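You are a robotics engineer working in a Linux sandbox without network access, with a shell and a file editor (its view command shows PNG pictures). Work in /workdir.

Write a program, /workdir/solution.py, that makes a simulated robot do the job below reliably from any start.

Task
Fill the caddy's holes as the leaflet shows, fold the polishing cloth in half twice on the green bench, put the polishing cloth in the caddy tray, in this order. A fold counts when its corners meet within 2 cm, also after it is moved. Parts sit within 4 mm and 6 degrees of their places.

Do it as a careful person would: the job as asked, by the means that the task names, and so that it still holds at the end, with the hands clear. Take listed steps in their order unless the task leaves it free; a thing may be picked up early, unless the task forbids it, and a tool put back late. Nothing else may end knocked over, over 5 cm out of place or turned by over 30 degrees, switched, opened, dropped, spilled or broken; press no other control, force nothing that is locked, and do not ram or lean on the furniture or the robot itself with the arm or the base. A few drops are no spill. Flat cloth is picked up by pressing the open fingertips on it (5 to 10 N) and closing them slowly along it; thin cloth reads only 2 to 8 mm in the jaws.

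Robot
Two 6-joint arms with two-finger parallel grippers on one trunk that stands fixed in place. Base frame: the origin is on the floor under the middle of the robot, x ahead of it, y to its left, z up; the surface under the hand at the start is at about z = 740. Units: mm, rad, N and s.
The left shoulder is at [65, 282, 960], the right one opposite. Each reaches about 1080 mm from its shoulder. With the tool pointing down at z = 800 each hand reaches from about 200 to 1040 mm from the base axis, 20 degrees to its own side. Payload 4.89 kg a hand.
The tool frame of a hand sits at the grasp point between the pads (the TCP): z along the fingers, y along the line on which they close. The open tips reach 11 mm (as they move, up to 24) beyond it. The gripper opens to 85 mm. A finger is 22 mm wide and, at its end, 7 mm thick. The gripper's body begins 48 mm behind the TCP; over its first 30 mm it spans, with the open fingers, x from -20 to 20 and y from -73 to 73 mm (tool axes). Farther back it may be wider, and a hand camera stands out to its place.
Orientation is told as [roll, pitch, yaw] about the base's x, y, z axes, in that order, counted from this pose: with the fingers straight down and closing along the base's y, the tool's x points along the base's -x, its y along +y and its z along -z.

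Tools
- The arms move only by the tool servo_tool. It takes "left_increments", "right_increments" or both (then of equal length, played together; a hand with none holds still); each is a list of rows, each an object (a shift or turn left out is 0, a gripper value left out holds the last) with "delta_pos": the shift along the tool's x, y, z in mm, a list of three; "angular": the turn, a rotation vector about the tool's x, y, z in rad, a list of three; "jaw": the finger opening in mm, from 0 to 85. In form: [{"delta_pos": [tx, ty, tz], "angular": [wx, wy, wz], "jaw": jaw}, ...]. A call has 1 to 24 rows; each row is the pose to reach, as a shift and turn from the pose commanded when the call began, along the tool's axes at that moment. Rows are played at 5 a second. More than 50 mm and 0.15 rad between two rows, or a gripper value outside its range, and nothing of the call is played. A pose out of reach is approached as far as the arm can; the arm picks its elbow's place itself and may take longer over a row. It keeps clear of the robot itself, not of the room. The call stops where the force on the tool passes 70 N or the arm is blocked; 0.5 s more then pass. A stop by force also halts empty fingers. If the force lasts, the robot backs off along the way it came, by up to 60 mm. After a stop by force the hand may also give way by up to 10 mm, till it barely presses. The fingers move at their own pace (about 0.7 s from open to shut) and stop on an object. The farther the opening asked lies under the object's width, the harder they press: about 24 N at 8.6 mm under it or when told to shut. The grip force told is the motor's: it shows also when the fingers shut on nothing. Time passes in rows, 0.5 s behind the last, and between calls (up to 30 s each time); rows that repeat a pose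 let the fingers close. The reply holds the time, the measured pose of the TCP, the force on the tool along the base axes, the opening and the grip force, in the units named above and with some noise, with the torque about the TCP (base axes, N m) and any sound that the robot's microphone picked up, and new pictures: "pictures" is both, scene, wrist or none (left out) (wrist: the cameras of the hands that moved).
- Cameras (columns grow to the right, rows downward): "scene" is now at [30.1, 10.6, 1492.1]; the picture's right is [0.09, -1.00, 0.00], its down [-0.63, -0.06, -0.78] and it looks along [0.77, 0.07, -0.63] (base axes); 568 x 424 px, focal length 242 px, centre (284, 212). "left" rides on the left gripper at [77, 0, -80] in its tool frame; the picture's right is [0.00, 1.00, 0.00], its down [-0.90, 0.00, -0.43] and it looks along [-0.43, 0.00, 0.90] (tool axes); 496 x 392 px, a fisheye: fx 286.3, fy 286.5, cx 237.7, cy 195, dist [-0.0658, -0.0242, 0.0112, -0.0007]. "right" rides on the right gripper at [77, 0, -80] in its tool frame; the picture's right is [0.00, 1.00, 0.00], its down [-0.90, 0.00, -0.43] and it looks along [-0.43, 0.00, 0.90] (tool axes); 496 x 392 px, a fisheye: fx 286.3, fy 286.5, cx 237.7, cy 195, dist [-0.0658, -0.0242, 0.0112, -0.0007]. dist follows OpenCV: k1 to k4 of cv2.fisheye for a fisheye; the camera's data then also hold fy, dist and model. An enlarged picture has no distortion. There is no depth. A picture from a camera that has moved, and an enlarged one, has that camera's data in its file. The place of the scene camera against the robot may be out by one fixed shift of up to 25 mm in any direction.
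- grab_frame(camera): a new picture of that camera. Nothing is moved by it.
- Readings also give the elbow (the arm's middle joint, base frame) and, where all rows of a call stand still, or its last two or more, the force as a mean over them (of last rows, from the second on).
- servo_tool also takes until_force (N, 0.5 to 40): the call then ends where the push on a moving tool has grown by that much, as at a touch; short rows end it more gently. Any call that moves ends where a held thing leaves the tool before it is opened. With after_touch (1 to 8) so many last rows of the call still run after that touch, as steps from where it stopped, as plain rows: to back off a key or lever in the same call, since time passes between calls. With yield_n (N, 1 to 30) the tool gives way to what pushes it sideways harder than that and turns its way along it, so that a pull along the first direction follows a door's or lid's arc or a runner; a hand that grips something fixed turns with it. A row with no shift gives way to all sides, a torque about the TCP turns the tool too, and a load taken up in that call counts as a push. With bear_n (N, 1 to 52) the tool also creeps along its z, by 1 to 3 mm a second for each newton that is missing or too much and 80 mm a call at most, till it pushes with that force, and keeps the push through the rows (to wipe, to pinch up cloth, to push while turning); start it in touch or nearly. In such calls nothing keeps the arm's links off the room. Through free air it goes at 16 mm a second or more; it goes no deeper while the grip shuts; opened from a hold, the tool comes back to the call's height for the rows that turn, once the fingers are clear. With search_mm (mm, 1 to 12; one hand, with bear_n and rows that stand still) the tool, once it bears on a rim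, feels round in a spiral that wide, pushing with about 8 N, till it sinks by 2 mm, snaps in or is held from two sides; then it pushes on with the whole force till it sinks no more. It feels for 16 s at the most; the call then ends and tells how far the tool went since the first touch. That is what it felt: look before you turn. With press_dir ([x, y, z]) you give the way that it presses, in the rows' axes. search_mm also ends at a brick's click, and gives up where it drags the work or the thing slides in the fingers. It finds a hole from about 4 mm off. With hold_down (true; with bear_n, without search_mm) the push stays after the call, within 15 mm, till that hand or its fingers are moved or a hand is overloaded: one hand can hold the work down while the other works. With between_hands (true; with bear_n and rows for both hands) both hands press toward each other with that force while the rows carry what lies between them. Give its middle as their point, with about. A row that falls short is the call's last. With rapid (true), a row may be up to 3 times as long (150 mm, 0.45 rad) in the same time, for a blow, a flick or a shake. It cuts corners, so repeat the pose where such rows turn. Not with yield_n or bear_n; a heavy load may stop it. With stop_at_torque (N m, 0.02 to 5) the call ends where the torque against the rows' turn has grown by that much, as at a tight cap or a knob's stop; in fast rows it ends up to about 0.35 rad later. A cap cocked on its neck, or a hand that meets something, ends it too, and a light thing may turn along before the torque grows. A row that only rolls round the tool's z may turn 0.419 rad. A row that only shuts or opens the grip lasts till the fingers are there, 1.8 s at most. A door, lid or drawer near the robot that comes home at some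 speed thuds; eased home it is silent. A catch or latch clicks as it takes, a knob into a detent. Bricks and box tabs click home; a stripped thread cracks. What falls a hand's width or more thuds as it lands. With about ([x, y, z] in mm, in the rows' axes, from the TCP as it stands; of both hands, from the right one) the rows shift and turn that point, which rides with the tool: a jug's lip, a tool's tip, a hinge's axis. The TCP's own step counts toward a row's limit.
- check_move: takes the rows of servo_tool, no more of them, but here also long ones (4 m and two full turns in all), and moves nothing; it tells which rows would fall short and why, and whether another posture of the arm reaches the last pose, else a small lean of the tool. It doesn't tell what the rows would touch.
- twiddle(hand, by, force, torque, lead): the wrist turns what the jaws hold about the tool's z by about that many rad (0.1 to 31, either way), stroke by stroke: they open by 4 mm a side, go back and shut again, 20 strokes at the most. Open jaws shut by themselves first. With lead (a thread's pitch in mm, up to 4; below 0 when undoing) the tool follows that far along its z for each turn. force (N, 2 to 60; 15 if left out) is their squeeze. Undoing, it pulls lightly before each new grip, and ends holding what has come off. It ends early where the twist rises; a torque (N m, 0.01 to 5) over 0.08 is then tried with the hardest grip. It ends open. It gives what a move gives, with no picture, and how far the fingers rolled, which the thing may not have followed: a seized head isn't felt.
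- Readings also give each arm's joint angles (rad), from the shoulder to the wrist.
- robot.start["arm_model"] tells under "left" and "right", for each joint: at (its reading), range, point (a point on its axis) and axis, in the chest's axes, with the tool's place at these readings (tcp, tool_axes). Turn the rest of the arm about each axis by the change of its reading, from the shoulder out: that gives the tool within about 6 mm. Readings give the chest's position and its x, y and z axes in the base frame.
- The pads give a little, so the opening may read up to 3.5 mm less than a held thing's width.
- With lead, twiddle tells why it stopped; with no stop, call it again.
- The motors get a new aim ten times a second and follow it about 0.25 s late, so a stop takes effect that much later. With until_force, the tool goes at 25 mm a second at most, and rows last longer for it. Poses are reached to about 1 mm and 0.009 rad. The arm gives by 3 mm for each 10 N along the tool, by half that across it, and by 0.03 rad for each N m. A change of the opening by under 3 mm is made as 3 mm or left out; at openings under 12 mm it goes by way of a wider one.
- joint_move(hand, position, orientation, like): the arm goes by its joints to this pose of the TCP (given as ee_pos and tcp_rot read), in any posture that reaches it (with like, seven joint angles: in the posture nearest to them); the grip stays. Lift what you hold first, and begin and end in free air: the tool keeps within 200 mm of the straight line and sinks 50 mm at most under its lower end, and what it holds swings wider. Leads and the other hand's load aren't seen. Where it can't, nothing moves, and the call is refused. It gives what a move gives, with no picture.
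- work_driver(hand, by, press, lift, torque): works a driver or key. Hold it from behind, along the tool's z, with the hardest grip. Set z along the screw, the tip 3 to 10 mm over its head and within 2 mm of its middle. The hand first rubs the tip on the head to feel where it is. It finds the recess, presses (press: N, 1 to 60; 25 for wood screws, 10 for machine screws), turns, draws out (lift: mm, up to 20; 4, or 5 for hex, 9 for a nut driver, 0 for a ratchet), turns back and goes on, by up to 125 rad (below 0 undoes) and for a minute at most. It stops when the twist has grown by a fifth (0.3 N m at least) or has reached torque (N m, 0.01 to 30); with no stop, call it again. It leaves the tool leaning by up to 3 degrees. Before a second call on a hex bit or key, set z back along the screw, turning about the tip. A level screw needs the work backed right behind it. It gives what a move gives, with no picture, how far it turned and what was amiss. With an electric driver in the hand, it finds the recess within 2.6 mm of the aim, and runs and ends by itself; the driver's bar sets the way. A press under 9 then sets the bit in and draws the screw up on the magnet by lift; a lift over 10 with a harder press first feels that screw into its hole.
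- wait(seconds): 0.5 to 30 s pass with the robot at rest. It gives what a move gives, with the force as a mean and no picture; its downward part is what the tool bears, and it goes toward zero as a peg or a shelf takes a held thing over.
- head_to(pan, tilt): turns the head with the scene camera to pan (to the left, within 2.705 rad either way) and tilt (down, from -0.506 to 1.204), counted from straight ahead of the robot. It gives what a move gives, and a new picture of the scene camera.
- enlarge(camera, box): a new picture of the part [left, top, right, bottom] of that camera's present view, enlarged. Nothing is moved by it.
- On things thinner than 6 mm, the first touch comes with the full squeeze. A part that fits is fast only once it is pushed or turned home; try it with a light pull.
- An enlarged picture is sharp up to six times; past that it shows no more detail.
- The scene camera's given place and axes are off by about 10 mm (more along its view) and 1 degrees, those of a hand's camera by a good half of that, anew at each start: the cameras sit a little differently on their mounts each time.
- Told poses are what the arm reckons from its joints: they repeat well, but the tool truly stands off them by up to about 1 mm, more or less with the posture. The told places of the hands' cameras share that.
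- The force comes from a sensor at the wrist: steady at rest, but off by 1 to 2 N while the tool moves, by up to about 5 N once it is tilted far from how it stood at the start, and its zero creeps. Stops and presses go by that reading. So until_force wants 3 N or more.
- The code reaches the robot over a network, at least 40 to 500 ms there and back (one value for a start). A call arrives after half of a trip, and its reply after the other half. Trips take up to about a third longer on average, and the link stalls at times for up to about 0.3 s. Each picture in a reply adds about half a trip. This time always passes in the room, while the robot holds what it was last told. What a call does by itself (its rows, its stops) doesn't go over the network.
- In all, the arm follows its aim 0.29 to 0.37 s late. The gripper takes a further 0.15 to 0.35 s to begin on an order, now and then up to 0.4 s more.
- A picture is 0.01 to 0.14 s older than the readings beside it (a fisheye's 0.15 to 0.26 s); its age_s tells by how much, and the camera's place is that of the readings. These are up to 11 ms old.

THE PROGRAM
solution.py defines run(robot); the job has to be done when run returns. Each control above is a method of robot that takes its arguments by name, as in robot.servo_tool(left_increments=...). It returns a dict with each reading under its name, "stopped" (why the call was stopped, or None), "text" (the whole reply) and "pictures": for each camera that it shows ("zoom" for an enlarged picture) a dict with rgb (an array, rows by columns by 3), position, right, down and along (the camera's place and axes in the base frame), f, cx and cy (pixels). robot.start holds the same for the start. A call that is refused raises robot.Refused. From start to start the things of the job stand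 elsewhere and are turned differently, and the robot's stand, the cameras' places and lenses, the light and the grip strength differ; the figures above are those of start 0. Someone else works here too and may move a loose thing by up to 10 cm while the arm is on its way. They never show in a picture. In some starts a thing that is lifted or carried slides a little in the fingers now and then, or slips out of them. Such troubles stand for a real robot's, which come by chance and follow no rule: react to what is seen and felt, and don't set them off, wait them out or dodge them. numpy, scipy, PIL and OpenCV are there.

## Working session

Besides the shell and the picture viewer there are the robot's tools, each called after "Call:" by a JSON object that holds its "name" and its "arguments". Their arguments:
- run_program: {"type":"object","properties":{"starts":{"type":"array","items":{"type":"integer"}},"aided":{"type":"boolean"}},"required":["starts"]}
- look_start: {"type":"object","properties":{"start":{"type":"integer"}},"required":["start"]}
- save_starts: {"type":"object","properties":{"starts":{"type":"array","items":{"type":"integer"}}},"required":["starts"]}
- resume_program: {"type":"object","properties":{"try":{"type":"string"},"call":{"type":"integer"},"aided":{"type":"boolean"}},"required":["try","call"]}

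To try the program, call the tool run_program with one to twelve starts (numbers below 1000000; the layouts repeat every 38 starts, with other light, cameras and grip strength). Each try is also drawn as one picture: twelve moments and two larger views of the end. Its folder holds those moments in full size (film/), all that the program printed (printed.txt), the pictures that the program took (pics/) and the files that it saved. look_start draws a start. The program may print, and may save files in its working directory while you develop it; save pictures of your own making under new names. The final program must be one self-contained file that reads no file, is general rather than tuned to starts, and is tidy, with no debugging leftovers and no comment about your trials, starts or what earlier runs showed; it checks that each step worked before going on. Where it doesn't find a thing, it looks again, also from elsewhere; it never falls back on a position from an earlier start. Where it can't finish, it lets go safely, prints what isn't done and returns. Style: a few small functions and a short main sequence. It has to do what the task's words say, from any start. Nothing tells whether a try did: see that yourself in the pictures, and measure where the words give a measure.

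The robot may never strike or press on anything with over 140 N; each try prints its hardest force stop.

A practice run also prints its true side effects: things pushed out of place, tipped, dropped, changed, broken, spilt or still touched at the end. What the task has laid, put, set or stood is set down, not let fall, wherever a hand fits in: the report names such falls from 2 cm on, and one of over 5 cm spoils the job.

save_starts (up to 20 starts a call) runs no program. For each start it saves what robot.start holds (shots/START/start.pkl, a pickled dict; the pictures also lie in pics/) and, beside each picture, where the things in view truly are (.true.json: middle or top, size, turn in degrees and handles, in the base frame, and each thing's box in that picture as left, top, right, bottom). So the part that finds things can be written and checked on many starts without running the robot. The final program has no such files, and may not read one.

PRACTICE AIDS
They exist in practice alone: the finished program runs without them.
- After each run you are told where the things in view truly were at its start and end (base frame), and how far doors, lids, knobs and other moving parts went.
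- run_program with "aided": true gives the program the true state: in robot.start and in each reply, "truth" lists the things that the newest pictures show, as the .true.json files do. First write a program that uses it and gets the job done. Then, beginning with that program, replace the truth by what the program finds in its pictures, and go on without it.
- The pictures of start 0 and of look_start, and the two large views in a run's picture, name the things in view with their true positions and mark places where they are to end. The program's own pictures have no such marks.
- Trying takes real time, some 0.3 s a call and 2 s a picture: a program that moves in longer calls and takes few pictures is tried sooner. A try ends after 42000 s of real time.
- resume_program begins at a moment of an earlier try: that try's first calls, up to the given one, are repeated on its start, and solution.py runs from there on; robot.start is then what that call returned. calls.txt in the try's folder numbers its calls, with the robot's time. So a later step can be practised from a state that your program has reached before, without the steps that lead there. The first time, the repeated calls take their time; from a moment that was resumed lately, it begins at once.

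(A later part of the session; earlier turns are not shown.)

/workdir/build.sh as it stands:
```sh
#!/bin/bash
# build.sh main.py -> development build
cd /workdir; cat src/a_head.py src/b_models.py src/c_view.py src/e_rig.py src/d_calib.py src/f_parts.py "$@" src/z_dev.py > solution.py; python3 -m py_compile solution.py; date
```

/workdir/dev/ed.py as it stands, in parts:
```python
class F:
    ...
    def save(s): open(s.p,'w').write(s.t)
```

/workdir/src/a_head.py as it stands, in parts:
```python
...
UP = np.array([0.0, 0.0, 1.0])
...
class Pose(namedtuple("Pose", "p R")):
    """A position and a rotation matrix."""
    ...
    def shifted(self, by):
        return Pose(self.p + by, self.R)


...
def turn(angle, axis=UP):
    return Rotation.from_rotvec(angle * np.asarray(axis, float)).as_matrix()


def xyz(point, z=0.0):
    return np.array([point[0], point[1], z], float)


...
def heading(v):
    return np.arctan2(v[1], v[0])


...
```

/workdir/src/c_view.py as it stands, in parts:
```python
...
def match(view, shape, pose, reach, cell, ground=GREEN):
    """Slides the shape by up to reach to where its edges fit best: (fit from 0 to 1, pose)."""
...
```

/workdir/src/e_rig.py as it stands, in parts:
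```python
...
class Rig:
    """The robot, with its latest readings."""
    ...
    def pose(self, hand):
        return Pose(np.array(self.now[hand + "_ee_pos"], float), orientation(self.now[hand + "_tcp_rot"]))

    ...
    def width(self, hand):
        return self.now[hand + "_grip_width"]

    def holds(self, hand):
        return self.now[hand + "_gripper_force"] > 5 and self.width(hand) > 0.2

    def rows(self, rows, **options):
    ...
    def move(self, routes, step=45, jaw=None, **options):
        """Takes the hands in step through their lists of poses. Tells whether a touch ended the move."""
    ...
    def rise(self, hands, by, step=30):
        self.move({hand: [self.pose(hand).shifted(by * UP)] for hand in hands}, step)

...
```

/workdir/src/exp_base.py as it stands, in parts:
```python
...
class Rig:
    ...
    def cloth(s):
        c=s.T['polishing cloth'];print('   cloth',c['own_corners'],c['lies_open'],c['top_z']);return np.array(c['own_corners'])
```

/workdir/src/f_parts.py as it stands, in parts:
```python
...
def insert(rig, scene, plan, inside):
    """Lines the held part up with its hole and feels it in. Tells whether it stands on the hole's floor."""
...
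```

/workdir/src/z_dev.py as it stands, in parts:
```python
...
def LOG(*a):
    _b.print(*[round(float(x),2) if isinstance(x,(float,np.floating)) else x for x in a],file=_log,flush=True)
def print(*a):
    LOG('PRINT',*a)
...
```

```bash
cd /workdir && cat src/b_models.py src/c_view.py src/d_calib.py src/x_base.py
```

```text
# ---------------------------------------------------------------- what the things look like
# A shape is a list of convex pieces, each with its colour; its origin is the middle of its foot.

GREEN, WOOD = (70, 110, 85), (205, 175, 140)


def ring(radius, z, x=0.0, y=0.0):
    a = np.linspace(0, 2 * np.pi, 48, endpoint=False)
    return np.c_[x + radius * np.cos(a), y + radius * np.sin(a), np.full(len(a), z)]


def oblong(length, width, z, x=0.0, y=0.0):
    return np.array([[x + i * length / 2, y + j * width / 2, z]
                     for i, j in ((-1, -1), (1, -1), (1, 1), (-1, 1))])


def lathe(*bands):
    """A round shape from bands (lower z, its radius, upper z, its radius, colour)."""
    return [(np.r_[ring(r0, z0), ring(r1, z1)], colour) for z0, r0, z1, r1, colour in bands]


def caddy_shape():
    """The outer box, the tray's floor, the rims, the rack and the rack's four holes."""
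    shade = (120, 95, 68)
    pieces = [(np.r_[oblong(220, 303, 0), oblong(220, 303, RIM)], shade),
              (oblong(204, 209, FLOOR, y=TRAY[1]), (175, 155, 115)),
              (oblong(220, 8, RIM, y=-147.5), WOOD), (oblong(220, 86, RIM, y=RACK), WOOD)]
    pieces += [(oblong(8, 303, RIM, x), WOOD) for x in (-106, 106)]
    pieces += [(ring(radius, RIM, x, RACK), shade) for radius, x in ((23, -79), (15, -31), (28, 24))]
    return pieces + [(oblong(38, 72, RIM, 83, RACK), shade)]


def block_shape():
    """The cork block, and its faces, of which the upper one shows lighter."""
    corners = np.r_[oblong(36, 70, 0), oblong(36, 70, 45)]
    return [(corners, (135, 90, 52))] + [(corners[axis == end], (195, 140, 88)) for axis in corners.T for end in set(axis)]


RIM, FLOOR, RACK, TRAY = 28.0, 6.0, 108.5, (0.0, -39.0, 6.0)

# period: the turn after which a thing looks the same again (0 if it is round); width: between
# the jaws; grip: the height at which it is held; hole: its place along the caddy's rack.
Thing = namedtuple("Thing", "name period width grip hole shape")
CADDY = Thing("caddy", 2 * np.pi, None, None, None, caddy_shape())
PARTS = (  # in the leaflet's order
    Thing("shellac bottle", 0, 44, 76, -79, lathe(
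        (0, 22, 28, 22, (50, 75, 45)), (28, 22, 67.5, 22, (200, 195, 175)),
        (67.5, 22, 75, 22, (85, 50, 22)), (75, 22, 90, 10, (100, 55, 20)),
        (100.5, 12.5, 116, 12.5, (35, 35, 38)))),
    Thing("oil dropper", 0, 28, 62, -31, lathe(
        (0, 14, 61.5, 14, (180, 185, 185)), (61.5, 14, 72, 8, (190, 195, 195)),
        (71.5, 8.5, 83.5, 8.5, (150, 35, 35)), (83.5, 3.5, 102, 2, (140, 28, 28)))),
    Thing("beeswax jar", 0, 56, 50, 24, lathe(
        (0, 27, 11.5, 27, (140, 150, 140)), (11.5, 27, 41.5, 27, (28, 65, 45)),
        (41.5, 28, 52.5, 28, (100, 85, 25)), (52.5, 28, 54, 26.5, (165, 125, 35)))),
    Thing("cork block", np.pi, 70, 43, 83, block_shape()),
)


# ---------------------------------------------------------------- pictures

class View:
    """A picture and its camera, whose pose is corrected by a shift and a turn of its mount."""

    def __init__(self, picture, mount=np.zeros(6)):
        self.picture, self.rgb = picture, picture["rgb"]
        told = np.array([picture["right"], picture["down"], picture["along"]])
        self.eye = picture["position"] + mount[:3] @ told
        self.axes = turn(1.0, mount[3:]) @ told

    def pixels(self, points):
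        x, y, z = np.moveaxis((points - self.eye) @ self.axes.T, -1, 0)
        lens = self.picture
        if lens.get("model") == "fisheye":
            r = np.hypot(x, y) + 1e-9
            angle = np.arctan2(r, z)
            scale = angle * np.polyval([*lens["dist"][::-1], 1], angle ** 2) / r
        else:
            scale = 1 / np.maximum(z, 1.0)
        return np.stack([lens["cx"] + lens["f"] * x * scale,
                         lens["cy"] + lens.get("fy", lens["f"]) * y * scale], -1)

    def plan(self, centre, cells, cell, image=None):
        """The picture cast onto the level plane around centre; rows run along x, columns along y."""
        image = self.rgb if image is None else image
        coarser = cell * self.picture["f"] / norm(centre - self.eye)
        if coarser > 1.3:
            image = cv2.GaussianBlur(image, None, 0.4 * coarser)
        x, y = np.mgrid[-cells:cells + 1, -cells:cells + 1] * cell
        where = self.pixels(centre + np.dstack([x, y, 0 * x])).astype(np.float32)
        return cv2.remap(image, where, None, cv2.INTER_LINEAR)

    def cast(self, points, z):
        """Where the lines of sight through the points meet the level z."""
        rays = points - self.eye
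        return self.eye + rays * (z - self.eye[2]) / np.minimum(rays[..., 2:], -1.0)


def draw(view, shape, pose, centre, cell, ground):
    """What View.plan would show around centre if the shape stood at this pose."""
    pieces = [(pose.at(points), colour) for points, colour in shape]
    solids = [(points, colour) for points, colour in pieces if np.ptp(points[:, 2]) > 1 and len(points) > 4]
    foot = solids[0][0][:, 2].min()
    tops = [(points, colour) for points, colour in pieces if np.ptp(points[:, 2]) < 1 and points[0, 2] > foot + 1]
    if (view.eye - centre) @ pose.R[:, 2] < 0:
        solids.reverse()
    pieces = [(view.cast(points, centre[2]) - centre, colour) for points, colour in solids + tops]
    cells = int(min(max(np.abs(points).max() for points, _ in pieces) / cell, 400)) + 6
    size = 2 * cells + 1
    image = np.full((3 * size, 3 * size, 3), ground, np.uint8)
    for points, colour in pieces:
        corners = np.round(((points[:, 1::-1] / cell + cells) * 3 + 1) * 16).astype(np.int32)
        cv2.fillConvexPoly(image, cv2.convexHull(corners), colour, shift=4)
    return cv2.resize(image, (size, size), interpolation=cv2.INTER_AREA)


def edges(image):
    """Colour gradients, about 1 long at any clear edge whatever the light."""
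    level = cv2.GaussianBlur(np.log(image.astype(np.float32) + 15), None, 1.0)
    level -= 0.6 * level.mean(2, keepdims=True)
    slopes = [cv2.Sobel(level, -1, i, 1 - i, scale=0.125) for i in (0, 1)]
    size = np.sqrt((slopes[0] ** 2 + slopes[1] ** 2).sum(2, keepdims=True) + 0.04 ** 2)
    return [slope / size for slope in slopes]


def summit(before, best, after):
    """The offset of a parabola's top from the middle one of three values."""
    return np.clip(0.5 * (after - before) / max(2 * best - before - after, 1e-6), -1, 1)


def match(view, shape, pose, reach, cell, ground=GREEN):
    """Slides the shape by up to reach to where its edges fit best: (fit from 0 to 1, pose)."""
    centre = pose.at(np.mean([points.mean(0) for points, _ in shape], 0) * UP)
    model = edges(draw(view, shape, pose, centre, cell, ground))
    steps = int(reach / cell) + 1
    seen = edges(view.plan(centre, len(model[0]) // 2 + steps, cell))
    shown = view.plan(centre, len(model[0]) // 2, cell, np.ones(view.rgb.shape[:2], np.float32))
    weight = np.square(model).sum((0, 3))
    fit = sum(cv2.matchTemplate(a, b, cv2.TM_CCORR) for a, b in zip(seen, model))
    fit /= max((weight * shown).sum(), 0.6 * weight.sum())
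    i, j = np.add(np.unravel_index(fit[1:-1, 1:-1].argmax(), (2 * steps - 1,) * 2), 1)
    best = np.array([i + summit(*fit[i - 1:i + 2, j]), j + summit(*fit[i, j - 1:j + 2])])
    return float(fit[i, j]), pose.shifted(xyz((best - steps) * cell))


def best_fit(fits):
    return max(fits, key=lambda fit: fit[0])


def spun(pose, angle, axis=UP, pivot=(0, 0, 0)):
    """The pose turned about one of its own points."""
    R = turn(angle, axis) @ pose.R
    return Pose(pose.at(pivot) - R @ pivot, R)


STANDING = Pose(np.zeros(3), np.eye(3))


def upright(pose):
    return pose.R[2, 2] > 0.9


def refine(view, thing, pose, cells, ground=GREEN):
    """Fits place and turn on ever finer grids: (fit, pose)."""
    points = np.vstack([points for points, _ in thing.shape])
    middle = (0, 0, points[:, 2].max() / 2)
    for cell in cells:
        if thing.period or not upright(pose):
            step = 1.5 * cell / norm(points - middle, axis=1).max()
            fits = [match(view, thing.shape, spun(pose, k * step, UP, middle), 4 * cell, cell, ground)
                    for k in range(-2, 3)]
            k = 1 + int(np.argmax([fit for fit, _ in fits[1:-1]]))
            rest = summit(*[fit for fit, _ in fits[k - 1:k + 2]])
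            pose = spun(fits[k][1], rest * step, UP, middle)
        fit, pose = match(view, thing.shape, pose, 4 * cell, cell, ground)
    return fit, pose


def search(view, thing, centre, reach, stances=(STANDING,)):
    """The best fit of a thing that rests on the bench within reach of centre: (fit, pose)."""
    cell, tile, step = (7, 300, 6) if thing is CADDY else (3, 130, 15)
    count = round(reach / tile)
    fits = []
    for i, j in itertools.product(range(-count, count + 1), repeat=2):
        spot = xyz(centre, BENCH) + (i * tile, j * tile, 0)
        for stance in stances:
            period = thing.period if upright(stance) else thing.period or 2 * np.pi
            for yaw in np.arange(0, period + 1e-6, np.radians(step)):
                pose = Pose(spot + turn(yaw) @ stance.p, turn(yaw) @ stance.R)
                fits.append(match(view, thing.shape, pose, tile / 2 + cell, cell))
    fits.sort(key=lambda fit: -fit[0])
    return best_fit(refine(view, thing, pose, (cell, cell / 2)) for _, pose in fits[:6])


# ---------------------------------------------------------------- the hand cameras' mounts

def landmarks(view):
    """Small marks on and near the bench: their places, lines of sight and descriptors."""
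    centre, cells, cell = view.cast(view.eye + 600 * view.axes[2] - 350 * UP, BENCH), 410, 0.8
    clear = np.zeros(view.rgb.shape[:2], np.uint8)  # of the lens's rim and of the fingers
    clear[8:235, 40:-50] = clear[235:360, 175:325] = 1
    gray = cv2.cvtColor(view.plan(centre, cells, cell), cv2.COLOR_RGB2GRAY)
    sift = cv2.SIFT_create(nfeatures=1500, contrastThreshold=0.008, enable_precise_upscale=True)
    found = {k.pt: k.size for k in sift.detect(gray, view.plan(centre, cells, cell, clear))}
    marks, looks = sift.compute(gray, [cv2.KeyPoint(*at, size, 0) for at, size in found.items() if size < 14])
    places = np.array([centre + xyz((np.array(k.pt[::-1]) - cells) * cell) for k in marks])
    return places, unit((places - view.eye) @ view.axes.T), looks


def same_marks(a, b):
    """The lines of sight of those landmarks that two pictures share."""
    unlike = (a[2] ** 2).sum(1)[:, None] + (b[2] ** 2).sum(1) - 2 * a[2] @ b[2].T
    unlike[norm(a[0][:, None] - b[0], axis=2) > 40] = 1e9
    partner = unlike.argmin(1)
    first, second = np.partition(unlike, 1, axis=1)[:, :2].T
    sure = (first < 0.55 * second) & (first < 250 ** 2)
    sure &= unlike.argmin(0)[partner] == np.arange(len(partner))
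    return zip(a[1][sure], b[1][partner[sure]])


def fit_mounts(shots):
    """The mounts that make the shots (hand, picture) agree, and how many marks then do."""
    marks = [landmarks(View(picture)) for _, picture in shots]
    pairs = [(i, j, *rays) for i, j in itertools.combinations(range(len(shots)), 2)
             for rays in same_marks(marks[i], marks[j])]
    i, j, rays_i, rays_j = map(np.array, zip(*pairs))

    def gaps(mounts):
        """How far the two sights of each mark pass each other, and their parallax at the bench."""
        views = [View(picture, mounts.reshape(2, 6)[HANDS.index(hand)]) for hand, picture in shots]
        eyes, axes = np.array([v.eye for v in views]), np.array([v.axes for v in views])
        a, b = np.einsum("ni,nij->nj", rays_i, axes[i]), np.einsum("ni,nij->nj", rays_j, axes[j])
        gap = (eyes[i] + a * (BENCH - eyes[i, 2:]) / a[:, 2:]
               - eyes[j] - b * (BENCH - eyes[j, 2:]) / b[:, 2:])
        across = unit(np.cross(a, eyes[j] - eyes[i]) * (1, 1, 0))
        return (gap * across).sum(1), np.cross(gap, across)[:, 2]

    usual, mounts = np.tile([5, 5, 5, 0.01, 0.01, 0.01], 2), np.zeros(12)
    for scale, flat in ((4, 0), (1.5, 0), (0.6, 1)):
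        def misfit(m):
            return np.r_[(np.array(gaps(m)).T * (1, flat)).ravel(), 0.3 * m / usual]
        mounts = least_squares(misfit, mounts, loss="cauchy", f_scale=scale, x_scale=usual).x
    return dict(zip(HANDS, mounts.reshape(2, 6))), int((np.abs(gaps(mounts)[0]) < 1).sum())


def calibrate(rig):
    """Finds how the hand cameras really sit, from views of the bench out of several poses."""
    for aside in (0, 50):
        shots = []
        for x, y, z, yaw, pitch in ((720, 230, 1130, 0, 0), (740, 260, 960, 1.4, 0), (780, 230, 940, 0, 0.35),
                                    (740, 200, 960, -1.4, 0), (640, 230, 930, 0, -0.35)):
            rig.move({hand: [tool((x - aside, side * (y + aside), z), side * yaw, pitch)]
                      for hand, side in SIDE.items()}, jaw=85)
            shots += [(hand, view.picture) for hand, view in zip(HANDS, rig.views(HANDS))]
        rig.mounts, agreeing = fit_mounts(shots)
        if agreeing > 300:
            return
    raise Trouble("the hand cameras' pictures do not agree")


def own():
    return np.array(TRUTH['polishing cloth']['own_corners'],float)
def inward(C,k):
    return unit((unit(C[(k+1)%4]-C[k])+unit(C[k-1]-C[k]))*(1,1,0))
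def hz(rig,h,P,half):
    c=rig.view(h);P=np.array(P,float);u,v=c.pixels(P);r=half*c.picture['f']/norm(P-c.eye)
    im=rig.call('enlarge',camera=h,box=[int(max(0,u-r*1.33)),int(max(0,v-r)),int(min(496,u+r*1.33)),int(min(392,v+r))])['pictures']['zoom']['rgb']
    cv2.imwrite(f'my_{rig.robot.n:04d}h.jpg',im[...,::-1])
def hv(rig,hs=HANDS):
    for h,v in zip(hs,rig.views(hs)): cv2.imwrite(f'my_{rig.robot.n:04d}{h[0]}.jpg',v.rgb[110:380,60:420,::-1])
def tr(f,*a,**k):
    try: return f(*a,**k)
    except Trouble as t: LOG('TROUBLE',t)
def mounts(rig,run):
    rig.mounts=_pickle.load(open(f'/workdir/runs/{run}/mounts.pkl','rb'))
def resumed(robot,run):
    rig=Rig(robot);rig.call('wait',seconds=0.5);mounts(rig,run)
    a,b=_pickle.load(open(f'/workdir/runs/{run}/site.pkl','rb'))
    return rig,Site(a[0]-9*(run<"039"),*a[1:]),Pose(*b)
def knowing(caddy):
    return {CADDY.name:caddy,**{p.name:hole(p,caddy) for p in PARTS}}
def tipzoom(rig,h):
    im=rig.call('enlarge',camera=h,box=[158,150,318,270])['pictures']['zoom']['rgb']
    cv2.imwrite(f'my_{rig.robot.n:04d}h.jpg',im[...,::-1])
def scrape(rig,hand,point,inward,depth=22,opening=40,tilt=0.0,bear=7,pics=False):
    s=min((1,-1),key=lambda s:twist(hand,tool(point,heading(inward)-s*np.pi/2)))
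    pose=tool(xyz(point+(depth-opening/2)*inward,BENCH+6+tips(opening)),heading(inward)-s*np.pi/2)
    pose=spun(pose,tilt,np.cross(inward,UP),(0,0,tips(opening)))
    rig.move({hand:[pose.shifted(30*UP)]},20,jaw=opening)
    rig.move({hand:[pose]},5,until_force=6)
    rig.rows({hand:[{}]*5},bear_n=bear)
    for ws in ([np.arange(opening-4,11,-4.),[8,4,0,0,0,0]] if pics else [list(np.arange(opening-4,3,-4.))+[0]*4]):
        w0=rig.width(hand)
        rig.rows({hand:[{'jaw':float(w),'delta_pos':((w0-w)/2*inward@pose.R).tolist()} for w in ws]},bear_n=bear)
        if pics: tipzoom(rig,hand)
```

```bash
cd /workdir && cat lg.sh && grep -n "plan\|PRINT\|depth\|searched\|caddy fit\|closer" runs/082_start21/log.txt | head -60
```

```text
#!/bin/bash
# lg.sh run_start from to : compact log
awk -v a=$2 -v b=$3 '/^  #/{n=substr($1,2)+0} n>=a&&n<=b' /workdir/runs/$1/log.txt | grep -v -e 'TRUE [^p]' -e 'TRUE polishing caddy' -e enlar -e grab_ -e "'pictures'" -e ENTER -e EXIT | sed -E 's/      TRUE polishing cloth/   T/; s/servo t=[0-9.]+\/[0-9]+ //; s/([0-9]{2,})\.[0-9]+/\1/g; s/, /,/g; s/np.float64//g; /until|bear/!s/ F\[[^]]*\]//g; s/\[ *-?[01] +-?[01] +(-?[0-9]+)\]/a\1/g; s/ g[0-9]+//g; s/\]\] .*/]]/; s/\],\[/ | /g; s/\[\[|\]\]//g' | cut -c1-170 | uniq
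21:plan shellac bottle True 0.04 right 0.0 [805.8  67.7 740. ] [ 883.5 -238.4  746. ]
28:closer 0.74 [-0.2  0.1  0. ]
39:caddy fit 0.75 [ 768.1 -306.3  740. ] -94.9
46:depth [ 0.1 -0.5  0.4]
51:plan oil dropper False 0.04 left 0.0 [850.3 181.2 740. ] [700. -60. 740.]
58:closer 0.91 [0.  0.1 0. ]
71:plan oil dropper True 2.99 right 0.0 [699.9 -57.6 740. ] [ 879.2 -285.9  746. ]
78:closer 0.87 [-0.6  0.2  0. ]
86:caddy fit 0.71 [ 769.1 -306.6  740. ] -94.89
93:depth [-0.2 -0.5  0.4]
99:plan beeswax jar True 11.47 right 5.0 [918.2  -8.5 740. ] [ 874.  -340.6  746. ]
106:closer 0.7 [0.4 0.1 0. ]
116:caddy fit 0.63 [ 768.5 -306.5  740. ] -94.97
123:depth [-0.6  0.5 21.6]
129:searched [4.8 0.3 7.2]
135:plan beeswax jar True 6.1 right 0.0 [ 879.5 -341.8  746. ] [ 871.7 -345.3  746. ]
142:closer 0.44 [ 1.9 -0.   0. ]
155:caddy fit 0.62 [ 768.8 -309.   740. ] -95.08
162:depth [ 0.1  0.8 13.9]
166:searched [ 0.3  1.  13.7]
175:depth [ 0.8  0.2 14.8]
178:searched [ 1.2  0.9 14.1]
187:depth [ 0.   0.5 13.2]
190:searched [ 0.9  1.6 11.7]
211:PRINT Not done: not found: beeswax jar
```

```bash
cd /workdir && python3 - <<'E'
import glob,re,collections
rows=[]
for f in sorted(glob.glob('runs/0[5-9]*_start*/log.txt')):
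    part=None
    for l in open(f):
        if l.startswith('plan '):
            m=re.match(r'plan (\w+ \w+) (\w+) (\S+) (\w+) (\S+)',l); part=m.groups() if m else None
        if l.startswith('depth'):
            v=[float(x) for x in re.findall(r'-?\d+\.?\d*',l)]
            rows.append([f.split('/')[1],part,v,None])
        if l.startswith('searched'):
            rows[-1][3]=[float(x) for x in re.findall(r'-?\d+\.?\d*',l)]
print(len(rows))
c=collections.Counter((r[1][0],r[3] is not None) for r in rows);print(c)
for r in rows:
    if r[3] and (r[3][2]>1.5 or abs(r[3][0])>3 or abs(r[3][1])>3): print(r)
E
```

```text
384
Counter({('cork block', False): 98, ('shellac bottle', False): 61, ('oil dropper', False): 59, ('beeswax jar', False): 52, ('cork block', True): 46, ('beeswax jar', True): 44, ('oil dropper', True): 15, ('shellac bottle', True): 9})
['050_start0', ('shellac bottle', 'True', '0.02', 'right', '0.0'), [-0.4, -0.3, 2.5], [-0.1, -0.2, 2.4]]
['050_start0', ('cork block', 'True', '8.48', 'right', '0.0'), [0.5, 0.0, 3.6], [0.5, -0.1, 3.3]]
['050_start10', ('oil dropper', 'True', '0.05', 'left', '0.0'), [-0.3, -0.1, 2.0], [-0.3, -0.3, 1.9]]
['050_start19', ('oil dropper', 'True', '0.02', 'right', '0.0'), [0.0, -0.2, 3.3], [0.1, -0.3, 3.3]]
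['050_start19', ('beeswax jar', 'True', '3.86', 'right', '0.0'), [0.1, 0.7, 4.8], [-0.1, 0.5, 4.6]]
['050_start19', ('cork block', 'True', '7.83', 'right', '0.0'), [0.1, 0.1, 3.6], [0.3, -0.0, 3.5]]
['050_start21', ('cork block', 'True', '14.47', 'right', '0.0'), [0.7, 0.4, 21.7], [2.1, 3.6, -0.4]]
['050_start3', ('oil dropper', 'True', '0.39', 'right', '0.0'), [0.1, 0.1, 6.6], [-0.1, -0.0, 6.5]]
['050_start4', ('shellac bottle', 'True', '0.01', 'right', '0.0'), [-0.2, 0.4, 5.2], [0.1, 0.1, 5.1]]
['050_start4', ('cork block', 'True', '7.67', 'right', '0.0'), [-0.2, -0.1, 22.0], [-3.8, 4.0, 0.1]]
['050_start9', ('oil dropper', 'True', '3.24', 'right', '0.0'), [0.3, 0.2, 2.6], [0.5, -0.0, 2.5]]
['061_start18', ('cork block', 'True', '15.41', 'right', '1.0'), [0.5, 0.0, 21.9], [-4.0, -0.5, -0.4]]
['061_start28', ('beeswax jar', 'True', '3.72', 'right', '0.0'), [0.6, 0.1, 23.9], [1.6, -1.2, 4.7]]
['061_start28', ('cork block', 'True', '9.53', 'left', '2.5'), [0.2, -0.7, 24.4], [-2.2, 0.2, 3.1]]
['061_start29', ('beeswax jar', 'True', '9.32', 'left', '2.5'), [-0.6, 0.1, 21.9], [-4.1, -3.8, 20.5]]
['061_start29', ('beeswax jar', 'True', '9.32', 'left', '2.5'), [-0.3, -0.1, 19.8], [5.0, -2.1, 8.4]]
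['061_start29', ('beeswax jar', 'True', '9.32', 'left', '2.5'), [0.5, -0.2, 15.4], [0.2, -0.4, 15.4]]
['061_start29', ('cork block', 'True', '9.09', 'right', '0.0'), [0.6, -0.2, 22.1], [-0.5, -3.4, -0.4]]
['061_start30', ('shellac bottle', 'True', '2.53', 'left', '2.5'), [-0.3, 0.0, 5.0], [0.0, -0.3, 4.9]]
['063_start25', ('oil dropper', 'True', '0.04', 'right', '0.0'), [0.5, -0.4, 16.6], [0.6, -0.1, 16.6]]
['063_start25', ('oil dropper', 'True', '0.04', 'right', '0.0'), [-0.3, -0.1, 16.5], [0.1, 0.1, 16.4]]
['063_start25', ('oil dropper', 'True', '0.04', 'right', '0.0'), [0.2, -0.3, 16.6], [0.4, -0.1, 16.6]]
['063_start25', ('beeswax jar', 'True', '4.1', 'right', '0.0'), [0.2, 0.3, 26.4], [2.2, 2.5, 7.6]]
['063_start34', ('cork block', 'True', '8.9', 'right', '0.0'), [0.3, -0.4, 3.8], [0.4, -0.3, 3.7]]
['063_start36', ('oil dropper', 'True', '3.25', 'right', '0.0'), [-0.5, 0.4, 6.8], [-0.1, 0.5, 6.8]]
['067_start11', ('shellac bottle', 'True', '5.01', 'right', '5.0'), [0.4, 0.2, 6.8], [0.4, 0.2, 6.6]]
['067_start13', ('beeswax jar', 'True', '3.74', 'left', '0.0'), [0.6, -0.4, 22.6], [0.6, -1.0, 2.1]]
['067_start2', ('oil dropper', 'True', '3.55', 'left', '1.0'), [-0.1, -0.5, 3.4], [-0.0, -0.5, 3.4]]
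['067_start2', ('cork block', 'True', '29.71', 'right', '5.0'), [0.2, 0.0, 24.6], [-2.5, 1.3, 5.6]]
['067_start3', ('shellac bottle', 'True', '5.05', 'right', '5.0'), [-0.0, -0.2, 26.5], [0.7, 0.6, 5.5]]
['067_start7', ('shellac bottle', 'True', '0.05', 'right', '0.0'), [0.4, 0.0, 4.0], [0.5, -0.3, 3.9]]
['067_start7', ('cork block', 'True', '12.11', 'right', '0.0'), [-0.3, -0.3, 25.0], [-0.8, 1.5, 2.9]]
['067_start9', ('oil dropper', 'True', '3.24', 'right', '0.0'), [0.2, -0.1, 4.1], [0.3, -0.2, 4.1]]
['067_start9', ('beeswax jar', 'True', '4.92', 'right', '0.0'), [0.1, -0.1, 22.3], [-2.5, 1.0, 1.8]]
['067_start9', ('cork block', 'True', '10.26', 'right', '0.0'), [0.2, -0.2, 5.7], [0.9, -0.3, 5.4]]
['070_start0', ('shellac bottle', 'True', '0.02', 'right', '0.0'), [0.5, 0.3, 5.1], [0.4, 0.2, 5.0]]
['070_start10', ('oil dropper', 'True', '0.05', 'left', '0.0'), [0.2, -0.1, 2.4], [0.2, -0.3, 2.4]]
['070_start10', ('cork block', 'True', '8.31', 'left', '0.0'), [-0.2, -0.0, 22.1], [-1.0, -0.9, 20.9]]
['070_start10', ('cork block', 'True', '8.31', 'left', '0.0'), [0.3, -0.7, 21.9], [-0.8, -5.5, 20.1]]
['070_start10', ('cork block', 'True', '8.31', 'left', '0.0'), [0.8, -0.4, 21.7], [0.5, 1.3, 20.5]]
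['070_start10', ('cork block', 'True', '8.47', 'left', '0.0'), [0.4, -0.5, 22.4], [1.0, -0.3, 21.5]]
['070_start10', ('cork block', 'True', '8.47', 'left', '0.0'), [0.0, 0.1, 21.5], [-0.3, 0.0, 21.1]]
['070_start10', ('cork block', 'True', '8.47', 'left', '0.0'), [-0.5, -0.0, 20.9], [0.1, -0.1, 20.3]]
['070_start19', ('shellac bottle', 'True', '0.02', 'right', '0.0'), [-0.3, 1.1, 7.2], [-0.3, 1.2, 7.2]]
['070_start19', ('beeswax jar', 'True', '3.88', 'right', '0.0'), [0.4, -0.2, 2.7], [0.6, -0.1, 2.5]]
['070_start8', ('oil dropper', 'True', '4.39', 'right', '1.0'), [-0.2, -0.4, 5.8], [-0.1, -0.1, 5.8]]
['079_start1', ('cork block', 'True', '8.48', 'right', '0.0'), [0.2, -0.3, 27.3], [-0.6, 2.5, 4.8]]
['079_start11', ('oil dropper', 'True', '2.73', 'right', '0.0'), [-0.3, 0.1, 25.3], [0.1, 0.2, 3.5]]
['079_start11', ('beeswax jar', 'True', '4.28', 'right', '0.0'), [-0.0, 0.5, 21.9], [4.9, -0.9, 16.4]]
['079_start11', ('beeswax jar', 'True', '4.28', 'right', '0.0'), [1.1, -0.3, 18.0], [1.3, -0.2, 17.8]]
['079_start11', ('beeswax jar', 'True', '4.28', 'right', '0.0'), [0.3, -0.1, 19.1], [3.9, 1.7, 9.2]]
['079_start11', ('beeswax jar', 'True', '4.34', 'right', '0.0'), [-0.3, 0.5, 21.5], [4.1, 2.6, 8.3]]
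['079_start11', ('beeswax jar', 'True', '4.34', 'right', '0.0'), [0.3, 0.1, 14.5], [0.4, 0.1, 14.4]]
['079_start11', ('beeswax jar', 'True', '4.34', 'right', '0.0'), [1.1, 0.6, 14.7], [1.1, 0.6, 14.6]]
['079_start23', ('cork block', 'True', '10.54', 'right', '0.0'), [0.3, -0.0, 22.0], [3.6, -2.2, 19.7]]
['079_start23', ('cork block', 'True', '10.54', 'right', '0.0'), [0.2, -0.7, 21.9], [0.7, -2.8, 18.1]]
['079_start23', ('cork block', 'True', '10.54', 'right', '0.0'), [0.5, 0.1, 21.4], [2.2, -3.2, 17.0]]
['079_start24', ('oil dropper', 'True', '0.0', 'right', '0.0'), [0.6, 0.3, 3.5], [0.7, 0.4, 3.4]]
['079_start24', ('beeswax jar', 'True', '10.15', 'left', '5.0'), [-0.2, -0.3, 21.4], [3.8, -2.3, 18.3]]
['079_start24', ('beeswax jar', 'True', '10.15', 'left', '5.0'), [-0.1, -0.5, 20.3], [3.2, -3.0, 2.1]]
['079_start31', ('cork block', 'True', '12.01', 'right', '5.0'), [-0.3, 0.8, 22.3], [-0.0, 2.3, 20.2]]
['079_start4', ('beeswax jar', 'True', '3.71', 'right', '0.0'), [-0.4, -0.2, 24.2], [0.4, 1.1, 4.2]]
['079_start9', ('shellac bottle', 'True', '0.04', 'right', '0.0'), [-0.2, 0.5, 3.0], [0.0, 0.6, 2.9]]
['082_start21', ('beeswax jar', 'True', '11.47', 'right', '5.0'), [-0.6, 0.5, 21.6], [4.8, 0.3, 7.2]]
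['082_start21', ('beeswax jar', 'True', '6.1', 'right', '0.0'), [0.1, 0.8, 13.9], [0.3, 1.0, 13.7]]
['082_start21', ('beeswax jar', 'True', '6.1', 'right', '0.0'), [0.8, 0.2, 14.8], [1.2, 0.9, 14.1]]
['082_start21', ('beeswax jar', 'True', '6.1', 'right', '0.0'), [0.0, 0.5, 13.2], [0.9, 1.6, 11.7]]
['082_start24', ('beeswax jar', 'True', '10.16', 'left', '5.0'), [0.1, -0.1, 21.6], [4.6, -0.3, 16.1]]
['082_start24', ('beeswax jar', 'True', '10.16', 'left', '5.0'), [0.3, -0.6, 18.6], [0.2, -0.7, 18.5]]
['082_start24', ('beeswax jar', 'True', '10.16', 'left', '5.0'), [0.1, 0.2, 18.4], [0.4, -0.0, 18.2]]
['082_start24', ('cork block', 'True', '8.32', 'right', '0.0'), [0.2, -0.1, 6.3], [0.6, -0.2, 6.1]]
['082_start25', ('cork block', 'True', '13.64', 'right', '1.0'), [0.1, 0.1, 27.2], [-1.9, 0.7, 5.1]]
['082_start27', ('beeswax jar', 'True', '10.22', 'left', '5.0'), [0.1, -0.5, 22.0], [7.1, 2.6, 16.3]]
['082_start27', ('beeswax jar', 'True', '10.22', 'left', '5.0'), [0.3, 0.4, 18.8], [0.6, 0.4, 18.6]]
['082_start27', ('beeswax jar', 'True', '10.22', 'left', '5.0'), [0.5, -0.6, 19.3], [-3.5, 3.9, 11.4]]
['082_start27', ('beeswax jar', 'True', '10.28', 'left', '5.0'), [-0.6, 0.1, 21.7], [1.5, -4.1, 15.9]]
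['082_start27', ('beeswax jar', 'True', '10.28', 'left', '5.0'), [0.2, -0.8, 18.6], [0.7, -2.0, 15.2]]
['082_start27', ('beeswax jar', 'True', '10.28', 'left', '5.0'), [0.7, 0.5, 15.5], [1.1, 0.7, 15.2]]
['082_start8', ('cork block', 'True', '11.48', 'right', '0.0'), [0.2, -0.2, 27.3], [1.2, 0.5, 5.7]]
```

```bash
cd /workdir && sed -n 99,134p runs/082_start21/log.txt | cut -c1-220; grep -n "TRUE polishing caddy" runs/082_start21/log.txt | head -5; ls dev
```

```text
plan beeswax jar True 11.47 right 5.0 [918.2  -8.5 740. ] [ 874.  -340.6  746. ]
  #64 servo t=165.7/198 L11 [539.0 520.4 1120.1] [0 0 0] F[0.2 -0.3 0.2] w85.3 g0 R11 [920.0 -8.1 897.1] [  0 -20  15] F[-0.4 -0.1 -0.3] w85.3 g0 
  #65 servo t=166.9/200 R1 [920.2 -8.2 896.8] [  0 -20  15] F[-0.2 0.2 -0.5] w85.3 g0 {'pictures': 'wrist'}
  #66 servo t=168.9/201 R1 [919.1 -7.4 855.4] [  0 -20  15] F[0.0 0.3 -0.1] w79.9 g0 
  #67 servo t=170.2/202 R1 [919.0 -7.4 855.4] [  0 -20  15] F[-0.1 0.4 -0.3] w79.9 g0 {'pictures': 'wrist'}
  #68 servo t=174.0/204 R8 [918.1 -5.9 789.7] [  0 -20  15] F[-0.2 0.0 -0.3] w79.9 g0 {'until_force': 6}
  #69 servo t=175.3/206 R1 [918.1 -5.9 789.7] [  0 -20  15] F[-0.1 0.2 -0.2] w79.9 g0 {'pictures': 'wrist'}
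closer 0.7 [0.4 0.1 0. ]
  #70 servo t=176.7/207 R1 [919.3 -6.9 789.9] [  0 -20  15] F[-0.5 0.4 -0.2] w79.9 g0 
  #71 servo t=178.9/208 R4 [919.2 -6.9 790.0] [  0 -20  15] F[-1.0 0.2 0.6] w55.1 g24 
      TRUE beeswax jar [917.0, -7.0, 767.0] 75.0 0
  #72 servo t=181.6/210 R8 [918.7 -7.0 929.8] [  0 -20  15] F[0.0 0.2 -2.4] w55.1 g24 
      TRUE beeswax jar [917.0, -7.0, 907.0] 75.0 0
  #73 servo t=185.2/214 R13 [875.0 -340.2 831.4] [  0 -20  40] F[-0.2 0.2 -1.5] w55.1 g24 
      TRUE beeswax jar [873.0, -341.0, 808.0] 100.0 0
  #74 servo t=186.4/215 R1 [875.1 -340.3 831.3] [  0 -20  40] F[-0.2 -0.1 -1.7] w55.1 g24 {'pictures': 'wrist'}
      TRUE beeswax jar [874.0, -342.0, 808.0] 100.0 0
caddy fit 0.63 [ 768.5 -306.5  740. ] -94.97
  #75 servo t=188.7/218 R2 [875.2 -339.6 826.2] [  0 -20  40] F[-0.1 -0.2 -1.6] w55.1 g24 
      TRUE beeswax jar [874.0, -341.0, 803.0] 100.0 0
  #76 servo t=189.8/219 R1 [874.1 -339.6 824.6] [  0 -20  40] F[0.2 -0.2 -1.5] w55.1 g24 
      TRUE beeswax jar [873.0, -341.0, 802.0] 100.0 0
  #77 servo t=192.1/222 R17 [874.3 -339.2 817.6] [  1 -19  40] F[0.9 0.2 0.4] w55.1 g24 {'until_force': 4} stopped in row 7 (right hand): touch
      TRUE beeswax jar [873.0, -340.0, 795.0] 100.0 1
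depth [-0.6  0.5 21.6]
  #78 servo t=210.1/244 R8 [879.7 -339.4 803.2] [  0 -21  39] F[0.0 -0.1 -0.2] w55.1 g25 {'bear_n': 8, 'search_mm': 4} the right tool went since the first touch: [5.1, 0.2, -14.5] stopped in row 8 (right hand): it sank a
      TRUE polishing caddy [767.0, -311.0, 754.0] -95.0 0
      TRUE shellac bottle [883.0, -242.0, 804.0] -90.0 0
      TRUE oil dropper [879.0, -291.0, 797.0] -143.0 0
      TRUE beeswax jar [876.0, -343.0, 781.0] 101.0 13
searched [4.8 0.3 7.2]
  #79 servo t=212.3/246 R2 [879.7 -339.4 803.2] [  0 -21  39] F[-0.1 -0.1 -0.3] w68.0 g0 
      TRUE oil dropper [879.0, -290.0, 797.0] -144.0 0
  #80 servo t=214.3/247 R5 [879.7 -339.4 908.1] [  0 -21  39] F[0.2 0.0 -0.9] w68.0 g0 
  #81 servo t=217.1/249 L8 [719.6 220.1 1199.7] [0 0 0] F[0.8 0.3 -0.1] w85.3 g0 R8 [719.3 -219.8 1200.0] [0 0 0] F[0.1 -0.1 -0.6] w85.3 g0 
  #82 servo t=218.3/251 L1 [719.6 220.2 1199.7] [0 0 0] F[0.4 0.1 -0.1] w85.3 g0 R1 [719.4 -219.4 1199.8] [0 0 0] F[0.2 -0.2 -0.7] w85.3 g0 {'pictures': 'wrist'}
1:      TRUE polishing caddy [769.0, -308.0, 754.0] -95.0 0
125:      TRUE polishing caddy [767.0, -311.0, 754.0] -95.0 0
145:      TRUE polishing caddy [769.0, -310.0, 754.0] -95.0 0
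blk.py
cal.py
cfit.py
cl.py
common.py
corn.py
crumple.py
diag.py
ed.py
f1.py
f2.py
fix007.pkl
folds.py
grip.py
inserts.py
land.py
layouts.py
meas.py
meas2.py
montage.py
my.py
obl.py
offs.py
over.py
peer.py
pick.py
pinches.py
plans.py
prof.py
seat.py
show.py
sites.py
slips.py
story.py
t1.py
t_search.py
trayseg.py
```

```bash
cd /workdir && python3 - <<'E'
import sys;sys.path.insert(0,'dev');from ed import F
F('e_rig.py').rep('''        return self.now[hand + "_gripper_force"] > 5 and self.width(hand) > 0.2
''','''        """Whether the jaws press on a thing or are kept ajar by cloth."""
        return self.width(hand) > 0.2 and (self.width(hand) < 9 or self.now[hand + "_gripper_force"] > 5)
''').save()
E
cat > src/x10.py <<'E'
def run(robot):
    rig=Rig(robot);h='right'
    rig.rows({h:[{}]*4},pictures='wrist')
    here=rig.pose(h)
    def wrench():
        return np.array(rig.now[h+'_wrist_force']),np.array(rig.now[h+'_moment'])*1000
    c=np.array([876.1,-340.0,here.p[2]-3])
    for r,a in [(3,k*45) for k in range(8)]+[(1.8,k*90+45) for k in range(4)]:
        p=Pose(c+r*turn(np.radians(a))[:,0],here.R)
        rig.move({h:[Pose(xyz(rig.pose(h).p,c[2]),here.R),p]},5)
        rig.rows({h:[{}]*4});F0,M0=wrench()
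        rig.move({h:[p.shifted(-9*UP)]},2,until_force=3)
        F1,M1=wrench()
        rig.rows({h:[{}]*6},bear_n=4,press_dir=(-UP@here.R).tolist())
        F2,M2=wrench()
        for F,M in((F1-F0,M1-M0),(F2-F0,M2-M0)):
            z=-50
            at=np.array([(z*F[0]-M[1])/F[2],(M[0]+z*F[1])/F[2]])
            LOG('TAP',r,a,rig.pose(h).p-c,F,M,at,np.degrees(heading(at)))
    rig.rise([h],20)
E
./build.sh src/g_cloth.py src/x_base.py src/x10.py
```

```text
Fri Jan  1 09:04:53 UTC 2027
```

Call:
{"name": "resume_program", "arguments": {"try": "082_start21", "call": 76, "aided": true}}

```text
start 21: the program ran to its end; ended at 281 s after 50 calls; force stops 0; side effects: pk jar is still touched; picture: runs/086_start21/film.png
truly, at the start (base frame, mm): polishing caddy middle [769.0, -308.0, 754.0], turned -95.0 degrees; shellac bottle middle [805.0, 68.0, 798.0], turned -69.0 degrees; oil dropper middle [849.0, 181.0, 791.0], turned -175.0 degrees; beeswax jar middle [917.0, -8.0, 767.0], turned 75.0 degrees; cork block middle [824.0, 323.0, 762.0], turned 154.0 degrees; polishing cloth middle [681.0, 205.0, 758.0], its own corners [[645.0, 290.0, 741.0], [729.0, 226.0, 741.0], [635.0, 100.0, 745.0], [657.0, 126.0, 741.0]], 20% lying open; green bench top [928.0, -70.0, 740.0], turned -90.0 degrees; caddy tray top [730.0, -304.0, 746.0], turned -95.0 degrees
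truly, at the end (base frame, mm): polishing caddy middle [769.0, -307.0, 754.0], turned -95.0 degrees; shellac bottle middle [884.0, -236.0, 804.0], turned -89.0 degrees; oil dropper middle [879.0, -285.0, 797.0], turned -149.0 degrees; beeswax jar middle [875.0, -343.0, 812.0], turned 100.0 degrees; cork block middle [824.0, 323.0, 762.0], turned 154.0 degrees; polishing cloth middle [681.0, 205.0, 758.0], its own corners [[645.0, 290.0, 741.0], [729.0, 226.0, 741.0], [635.0, 100.0, 745.0], [657.0, 126.0, 741.0]], 20% lying open; green bench top [928.0, -70.0, 740.0], turned -90.0 degrees; caddy tray top [730.0, -304.0, 746.0], turned -95.0 degrees; wood stain tin middle [1187.0, -560.0, 799.0], turned -30.0 degrees; leaflet middle [1113.0, -4.0, 873.0], turned -94.0 degrees
real 116
```

```bash
cd /workdir && grep -e TAP -e "TRUE bees" -e "TRUE polishing caddy" runs/086_start21/log.txt | uniq | cut -c1-150 | awk '/TRUE bees/{t=$0;next} /TAP/{n++; if(n%2==0) print t} {print}'
```

```text
      TRUE polishing caddy [769.0, -308.0, 754.0] -95.0 0
TAP 3 0 [ 3.6 -1.  -3.8] [0.4 0.3 1. ] [-20. -20. -10.] [  0. -35.] -90.0
      TRUE beeswax jar [878.0, -342.0, 795.0] 100.0 0
TAP 3 0 [ 3.6 -1.  -3.8] [-0.2  0.   4.5] [-40. -30. -10.] [ 8.9 -8.9] -45.0
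      TRUE polishing caddy [769.0, -307.0, 754.0] -95.0 0
TAP 3 45 [ 2.1  1.9 -8.8] [-0.9 -0.3  1.4] [-90.   0. -30.] [ 32.1 -53.6] -59.04
      TRUE beeswax jar [877.0, -339.0, 790.0] 99.0 0
TAP 3 45 [ 2.1  1.9 -8.8] [-1.1 -2.6  1.6] [-210.  -20.  -30.] [ 46.9 -50. ] -46.85
TAP 3 90 [  0.2   2.6 -15.9] [-0.4 -1.  -0.1] [ 80. -30.  10.] [ -500. -1300.] -111.04
      TRUE beeswax jar [875.0, -339.0, 783.0] 100.0 1
TAP 3 90 [  0.2   2.6 -15.9] [ 0.2 -0.9  0.5] [-10. -30.  10.] [40. 70.] 60.26
TAP 3 135 [-2.8  2.6 -3.8] [-0.3 -0.3  1.9] [ 60. -50.  10.] [34.2 39.5] 49.09
      TRUE beeswax jar [872.0, -339.0, 795.0] 100.0 1
TAP 3 135 [-2.8  2.6 -3.8] [ 0.  -0.1  3.6] [70. 30. 10.] [-8.3 20.8] 111.8
TAP 3 180 [-2.6 -0.5 -4. ] [0.3 0.4 1. ] [-10.  10. -10.] [-25. -30.] -129.81
      TRUE beeswax jar [872.0, -342.0, 795.0] 100.0 1
TAP 3 180 [-2.6 -0.5 -4. ] [-0.4  0.5  4.4] [  0. 140. -20.] [-27.3  -5.7] -168.23
TAP 3 225 [-2.4 -2.1 -4. ] [0.5 0.1 2.4] [-20.  80.  20.] [-43.7 -10.4] -166.61
      TRUE beeswax jar [872.0, -343.0, 795.0] 100.0 1
TAP 3 225 [-2.4 -2.1 -4. ] [ 0.3 -0.1  5.7] [-10. 100.  10.] [-20.2  -0.9] -177.51
TAP 3 270 [-0.2 -3.3 -4. ] [0.6 0.2 1.4] [-30.  50.  10.] [-57.1 -28.6] -153.43
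      TRUE beeswax jar [874.0, -345.0, 795.0] 100.0 1
TAP 3 270 [-0.2 -3.3 -4. ] [0.6 0.5 3.7] [-160.   50.   10.] [-21.6 -50. ] -113.39
TAP 3 315 [ 1.8 -1.5 -4.3] [0.  0.2 1.9] [-100.  -20.  -20.] [ 10.5 -57.9] -79.7
      TRUE beeswax jar [876.0, -343.0, 794.0] 100.0 2
TAP 3 315 [ 1.8 -1.5 -4.3] [-0.6  1.1  4.6] [-160.    0.  -30.] [  6.5 -46.7] -82.06
TAP 1.8 45 [  0.9   1.5 -19.5] [0.5 0.9 0.2] [10. 50. 10.] [-375. -175.] -154.98
      TRUE beeswax jar [875.0, -340.0, 779.0] 100.0 2
TAP 1.8 45 [  0.9   1.5 -19.5] [0.1 0.2 1. ] [-40.  30.   0.] [-35. -50.] -124.99
TAP 1.8 135 [-0.9  0.8 -4.5] [0.1 0.4 2. ] [-40.  40. -10.] [-22.5 -30. ] -126.87
      TRUE beeswax jar [873.0, -341.0, 794.0] 100.0 2
TAP 1.8 135 [-0.9  0.8 -4.5] [-0.1  0.7  5.8] [-60. 130. -30.] [-21.6 -16.4] -142.77
TAP 1.8 225 [-1.  -0.7 -4.5] [ 0.2 -0.2  1.9] [ 0. 20. 10.] [-15.8   5.3] 161.57
      TRUE beeswax jar [873.0, -342.0, 794.0] 100.0 3
TAP 1.8 225 [-1.  -0.7 -4.5] [-0.2  0.4  6.2] [ 30. 140.   0.] [-21.    1.6] 175.6
TAP 1.8 315 [ 1.1 -1.5 -4.5] [ 0.1 -0.1  1.9] [  0. -30. -10.] [13.2  2.6] 11.31
      TRUE beeswax jar [875.0, -343.0, 794.0] 100.0 3
TAP 1.8 315 [ 1.1 -1.5 -4.5] [-0.7  0.6  4.9] [-70. -10. -30.] [  9.2 -20.4] -65.77
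```

```bash
cd /workdir && cat dev/slips.py | head -40; python3 dev/slips.py 2>&1 | tail -40 | cut -c1-200; grep -c "" /dev/null; grep -h "PRINT" runs/0[5-8]*_start*/log.txt | sed -E 's/[0-9]+/N/g' | sort | uniq -c | sort -rn | cut -c1-170
```

```text
import sys,glob,re,ast,numpy as np
N=0
for f in sorted(glob.glob('/workdir/runs/0*_start*/log.txt')):
    run=f.split('/')[3]
    if run[:3]<sys.argv[1]: continue
    T={};part=None;n=0;z=0;has=0
    for l in open(f):
        if m:=re.match(r'  #(\d+) ',l):
            n=int(m[1])
            if q:=re.search(r' [LR]\d+ \[([^\]]*)\]',l): z=float(q[1].split()[2])
        if m:=re.match(r'      TRUE (shellac bottle|oil dropper|beeswax jar|cork block|polishing caddy) (\[.*\]) (\S+) (\S+)',l): T[m[1]]=(np.array(ast.literal_eval(m[2])),m[3],m[4])
        if l.startswith('plan'): part=' '.join(l.split()[1:3]);has=1
        if l.startswith('SITE'): break
        if l.startswith('PRINT') and ('left the tool' in l or 'slipped' in l) and part in T:
            c,a,_=T['polishing caddy'];a=np.radians(float(a));d=T[part][0]-c
            loc=np.array([d[0]*np.cos(a)+d[1]*np.sin(a),-d[0]*np.sin(a)+d[1]*np.cos(a)])
            print(run,n,part.split()[1],'handz',round(z-740),'z',T[part][0][2]-740,'tilt',T[part][2],'gap',round((np.abs(loc)-(110,151)).max()))
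    N+=has
print(N)
Traceback (most recent call last):
  File "/workdir/dev/slips.py", line 5, in <module>
    if run[:3]<sys.argv[1]: continue
               ~~~~~~~~^^^
IndexError: list index out of range
0
     45 PRINT Not done: the cloth does not lie folded in the tray
     22 PRINT Trying again: stopped in row N (right hand): the held thing left the tool; the commanded pose is now the measured one
     21 PRINT Trying again: the cork block is not where it was
     21 PRINT Trying again: stopped in row N (left hand): the held thing left the tool; the commanded pose is now the measured one
     20 PRINT Trying again: the fingers have missed the cloth
     20 PRINT Trying again: a corner of the cloth is not where it should be
     12 PRINT Trying again: the cloth does not lie neatly folded
     11 PRINT Trying again: the cloth does not come to lie flat
      9 PRINT Trying again: the cloth's free end does not lie flat
      6 PRINT Trying again: the cork block is not in the jaws
      6 PRINT Trying again: the beeswax jar is not where it was
      6 PRINT Trying again: the beeswax jar is not in the jaws
      5 PRINT Trying again: the cloth does not come to lie open
      4 PRINT Trying again: the robot refused: row N steps farther than a row can; nothing moved
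      4 PRINT Trying again: the cloth's edge does not lie flat
      3 PRINT Trying again: the hand met something on its way down to the oil dropper
      2 PRINT Trying again: the hand met something on its way down to the beeswax jar
      2 PRINT Trying again: the cloth is out of reach
      2 PRINT Trying again: the cloth does not lie within the tray
      2 PRINT Not done: the cork block is not in its hole
      2 PRINT Not done: not found: beeswax jar
      1 PRINT Trying again: the shellac bottle has slipped from the jaws
      1 PRINT Trying again: the cloth is not to be seen
      1 PRINT Trying again: stopped in row N (right hand): the arm was blocked; the commanded pose is now the measured one
      1 PRINT Trying again: stopped in row N (left hand): the force on the tool passed its limit at N N (the readings are from after the stop) (hand on the other arm); th
      1 PRINT Not done: stopped in row N (right hand): the held thing left the tool; the commanded pose is now the measured one
```

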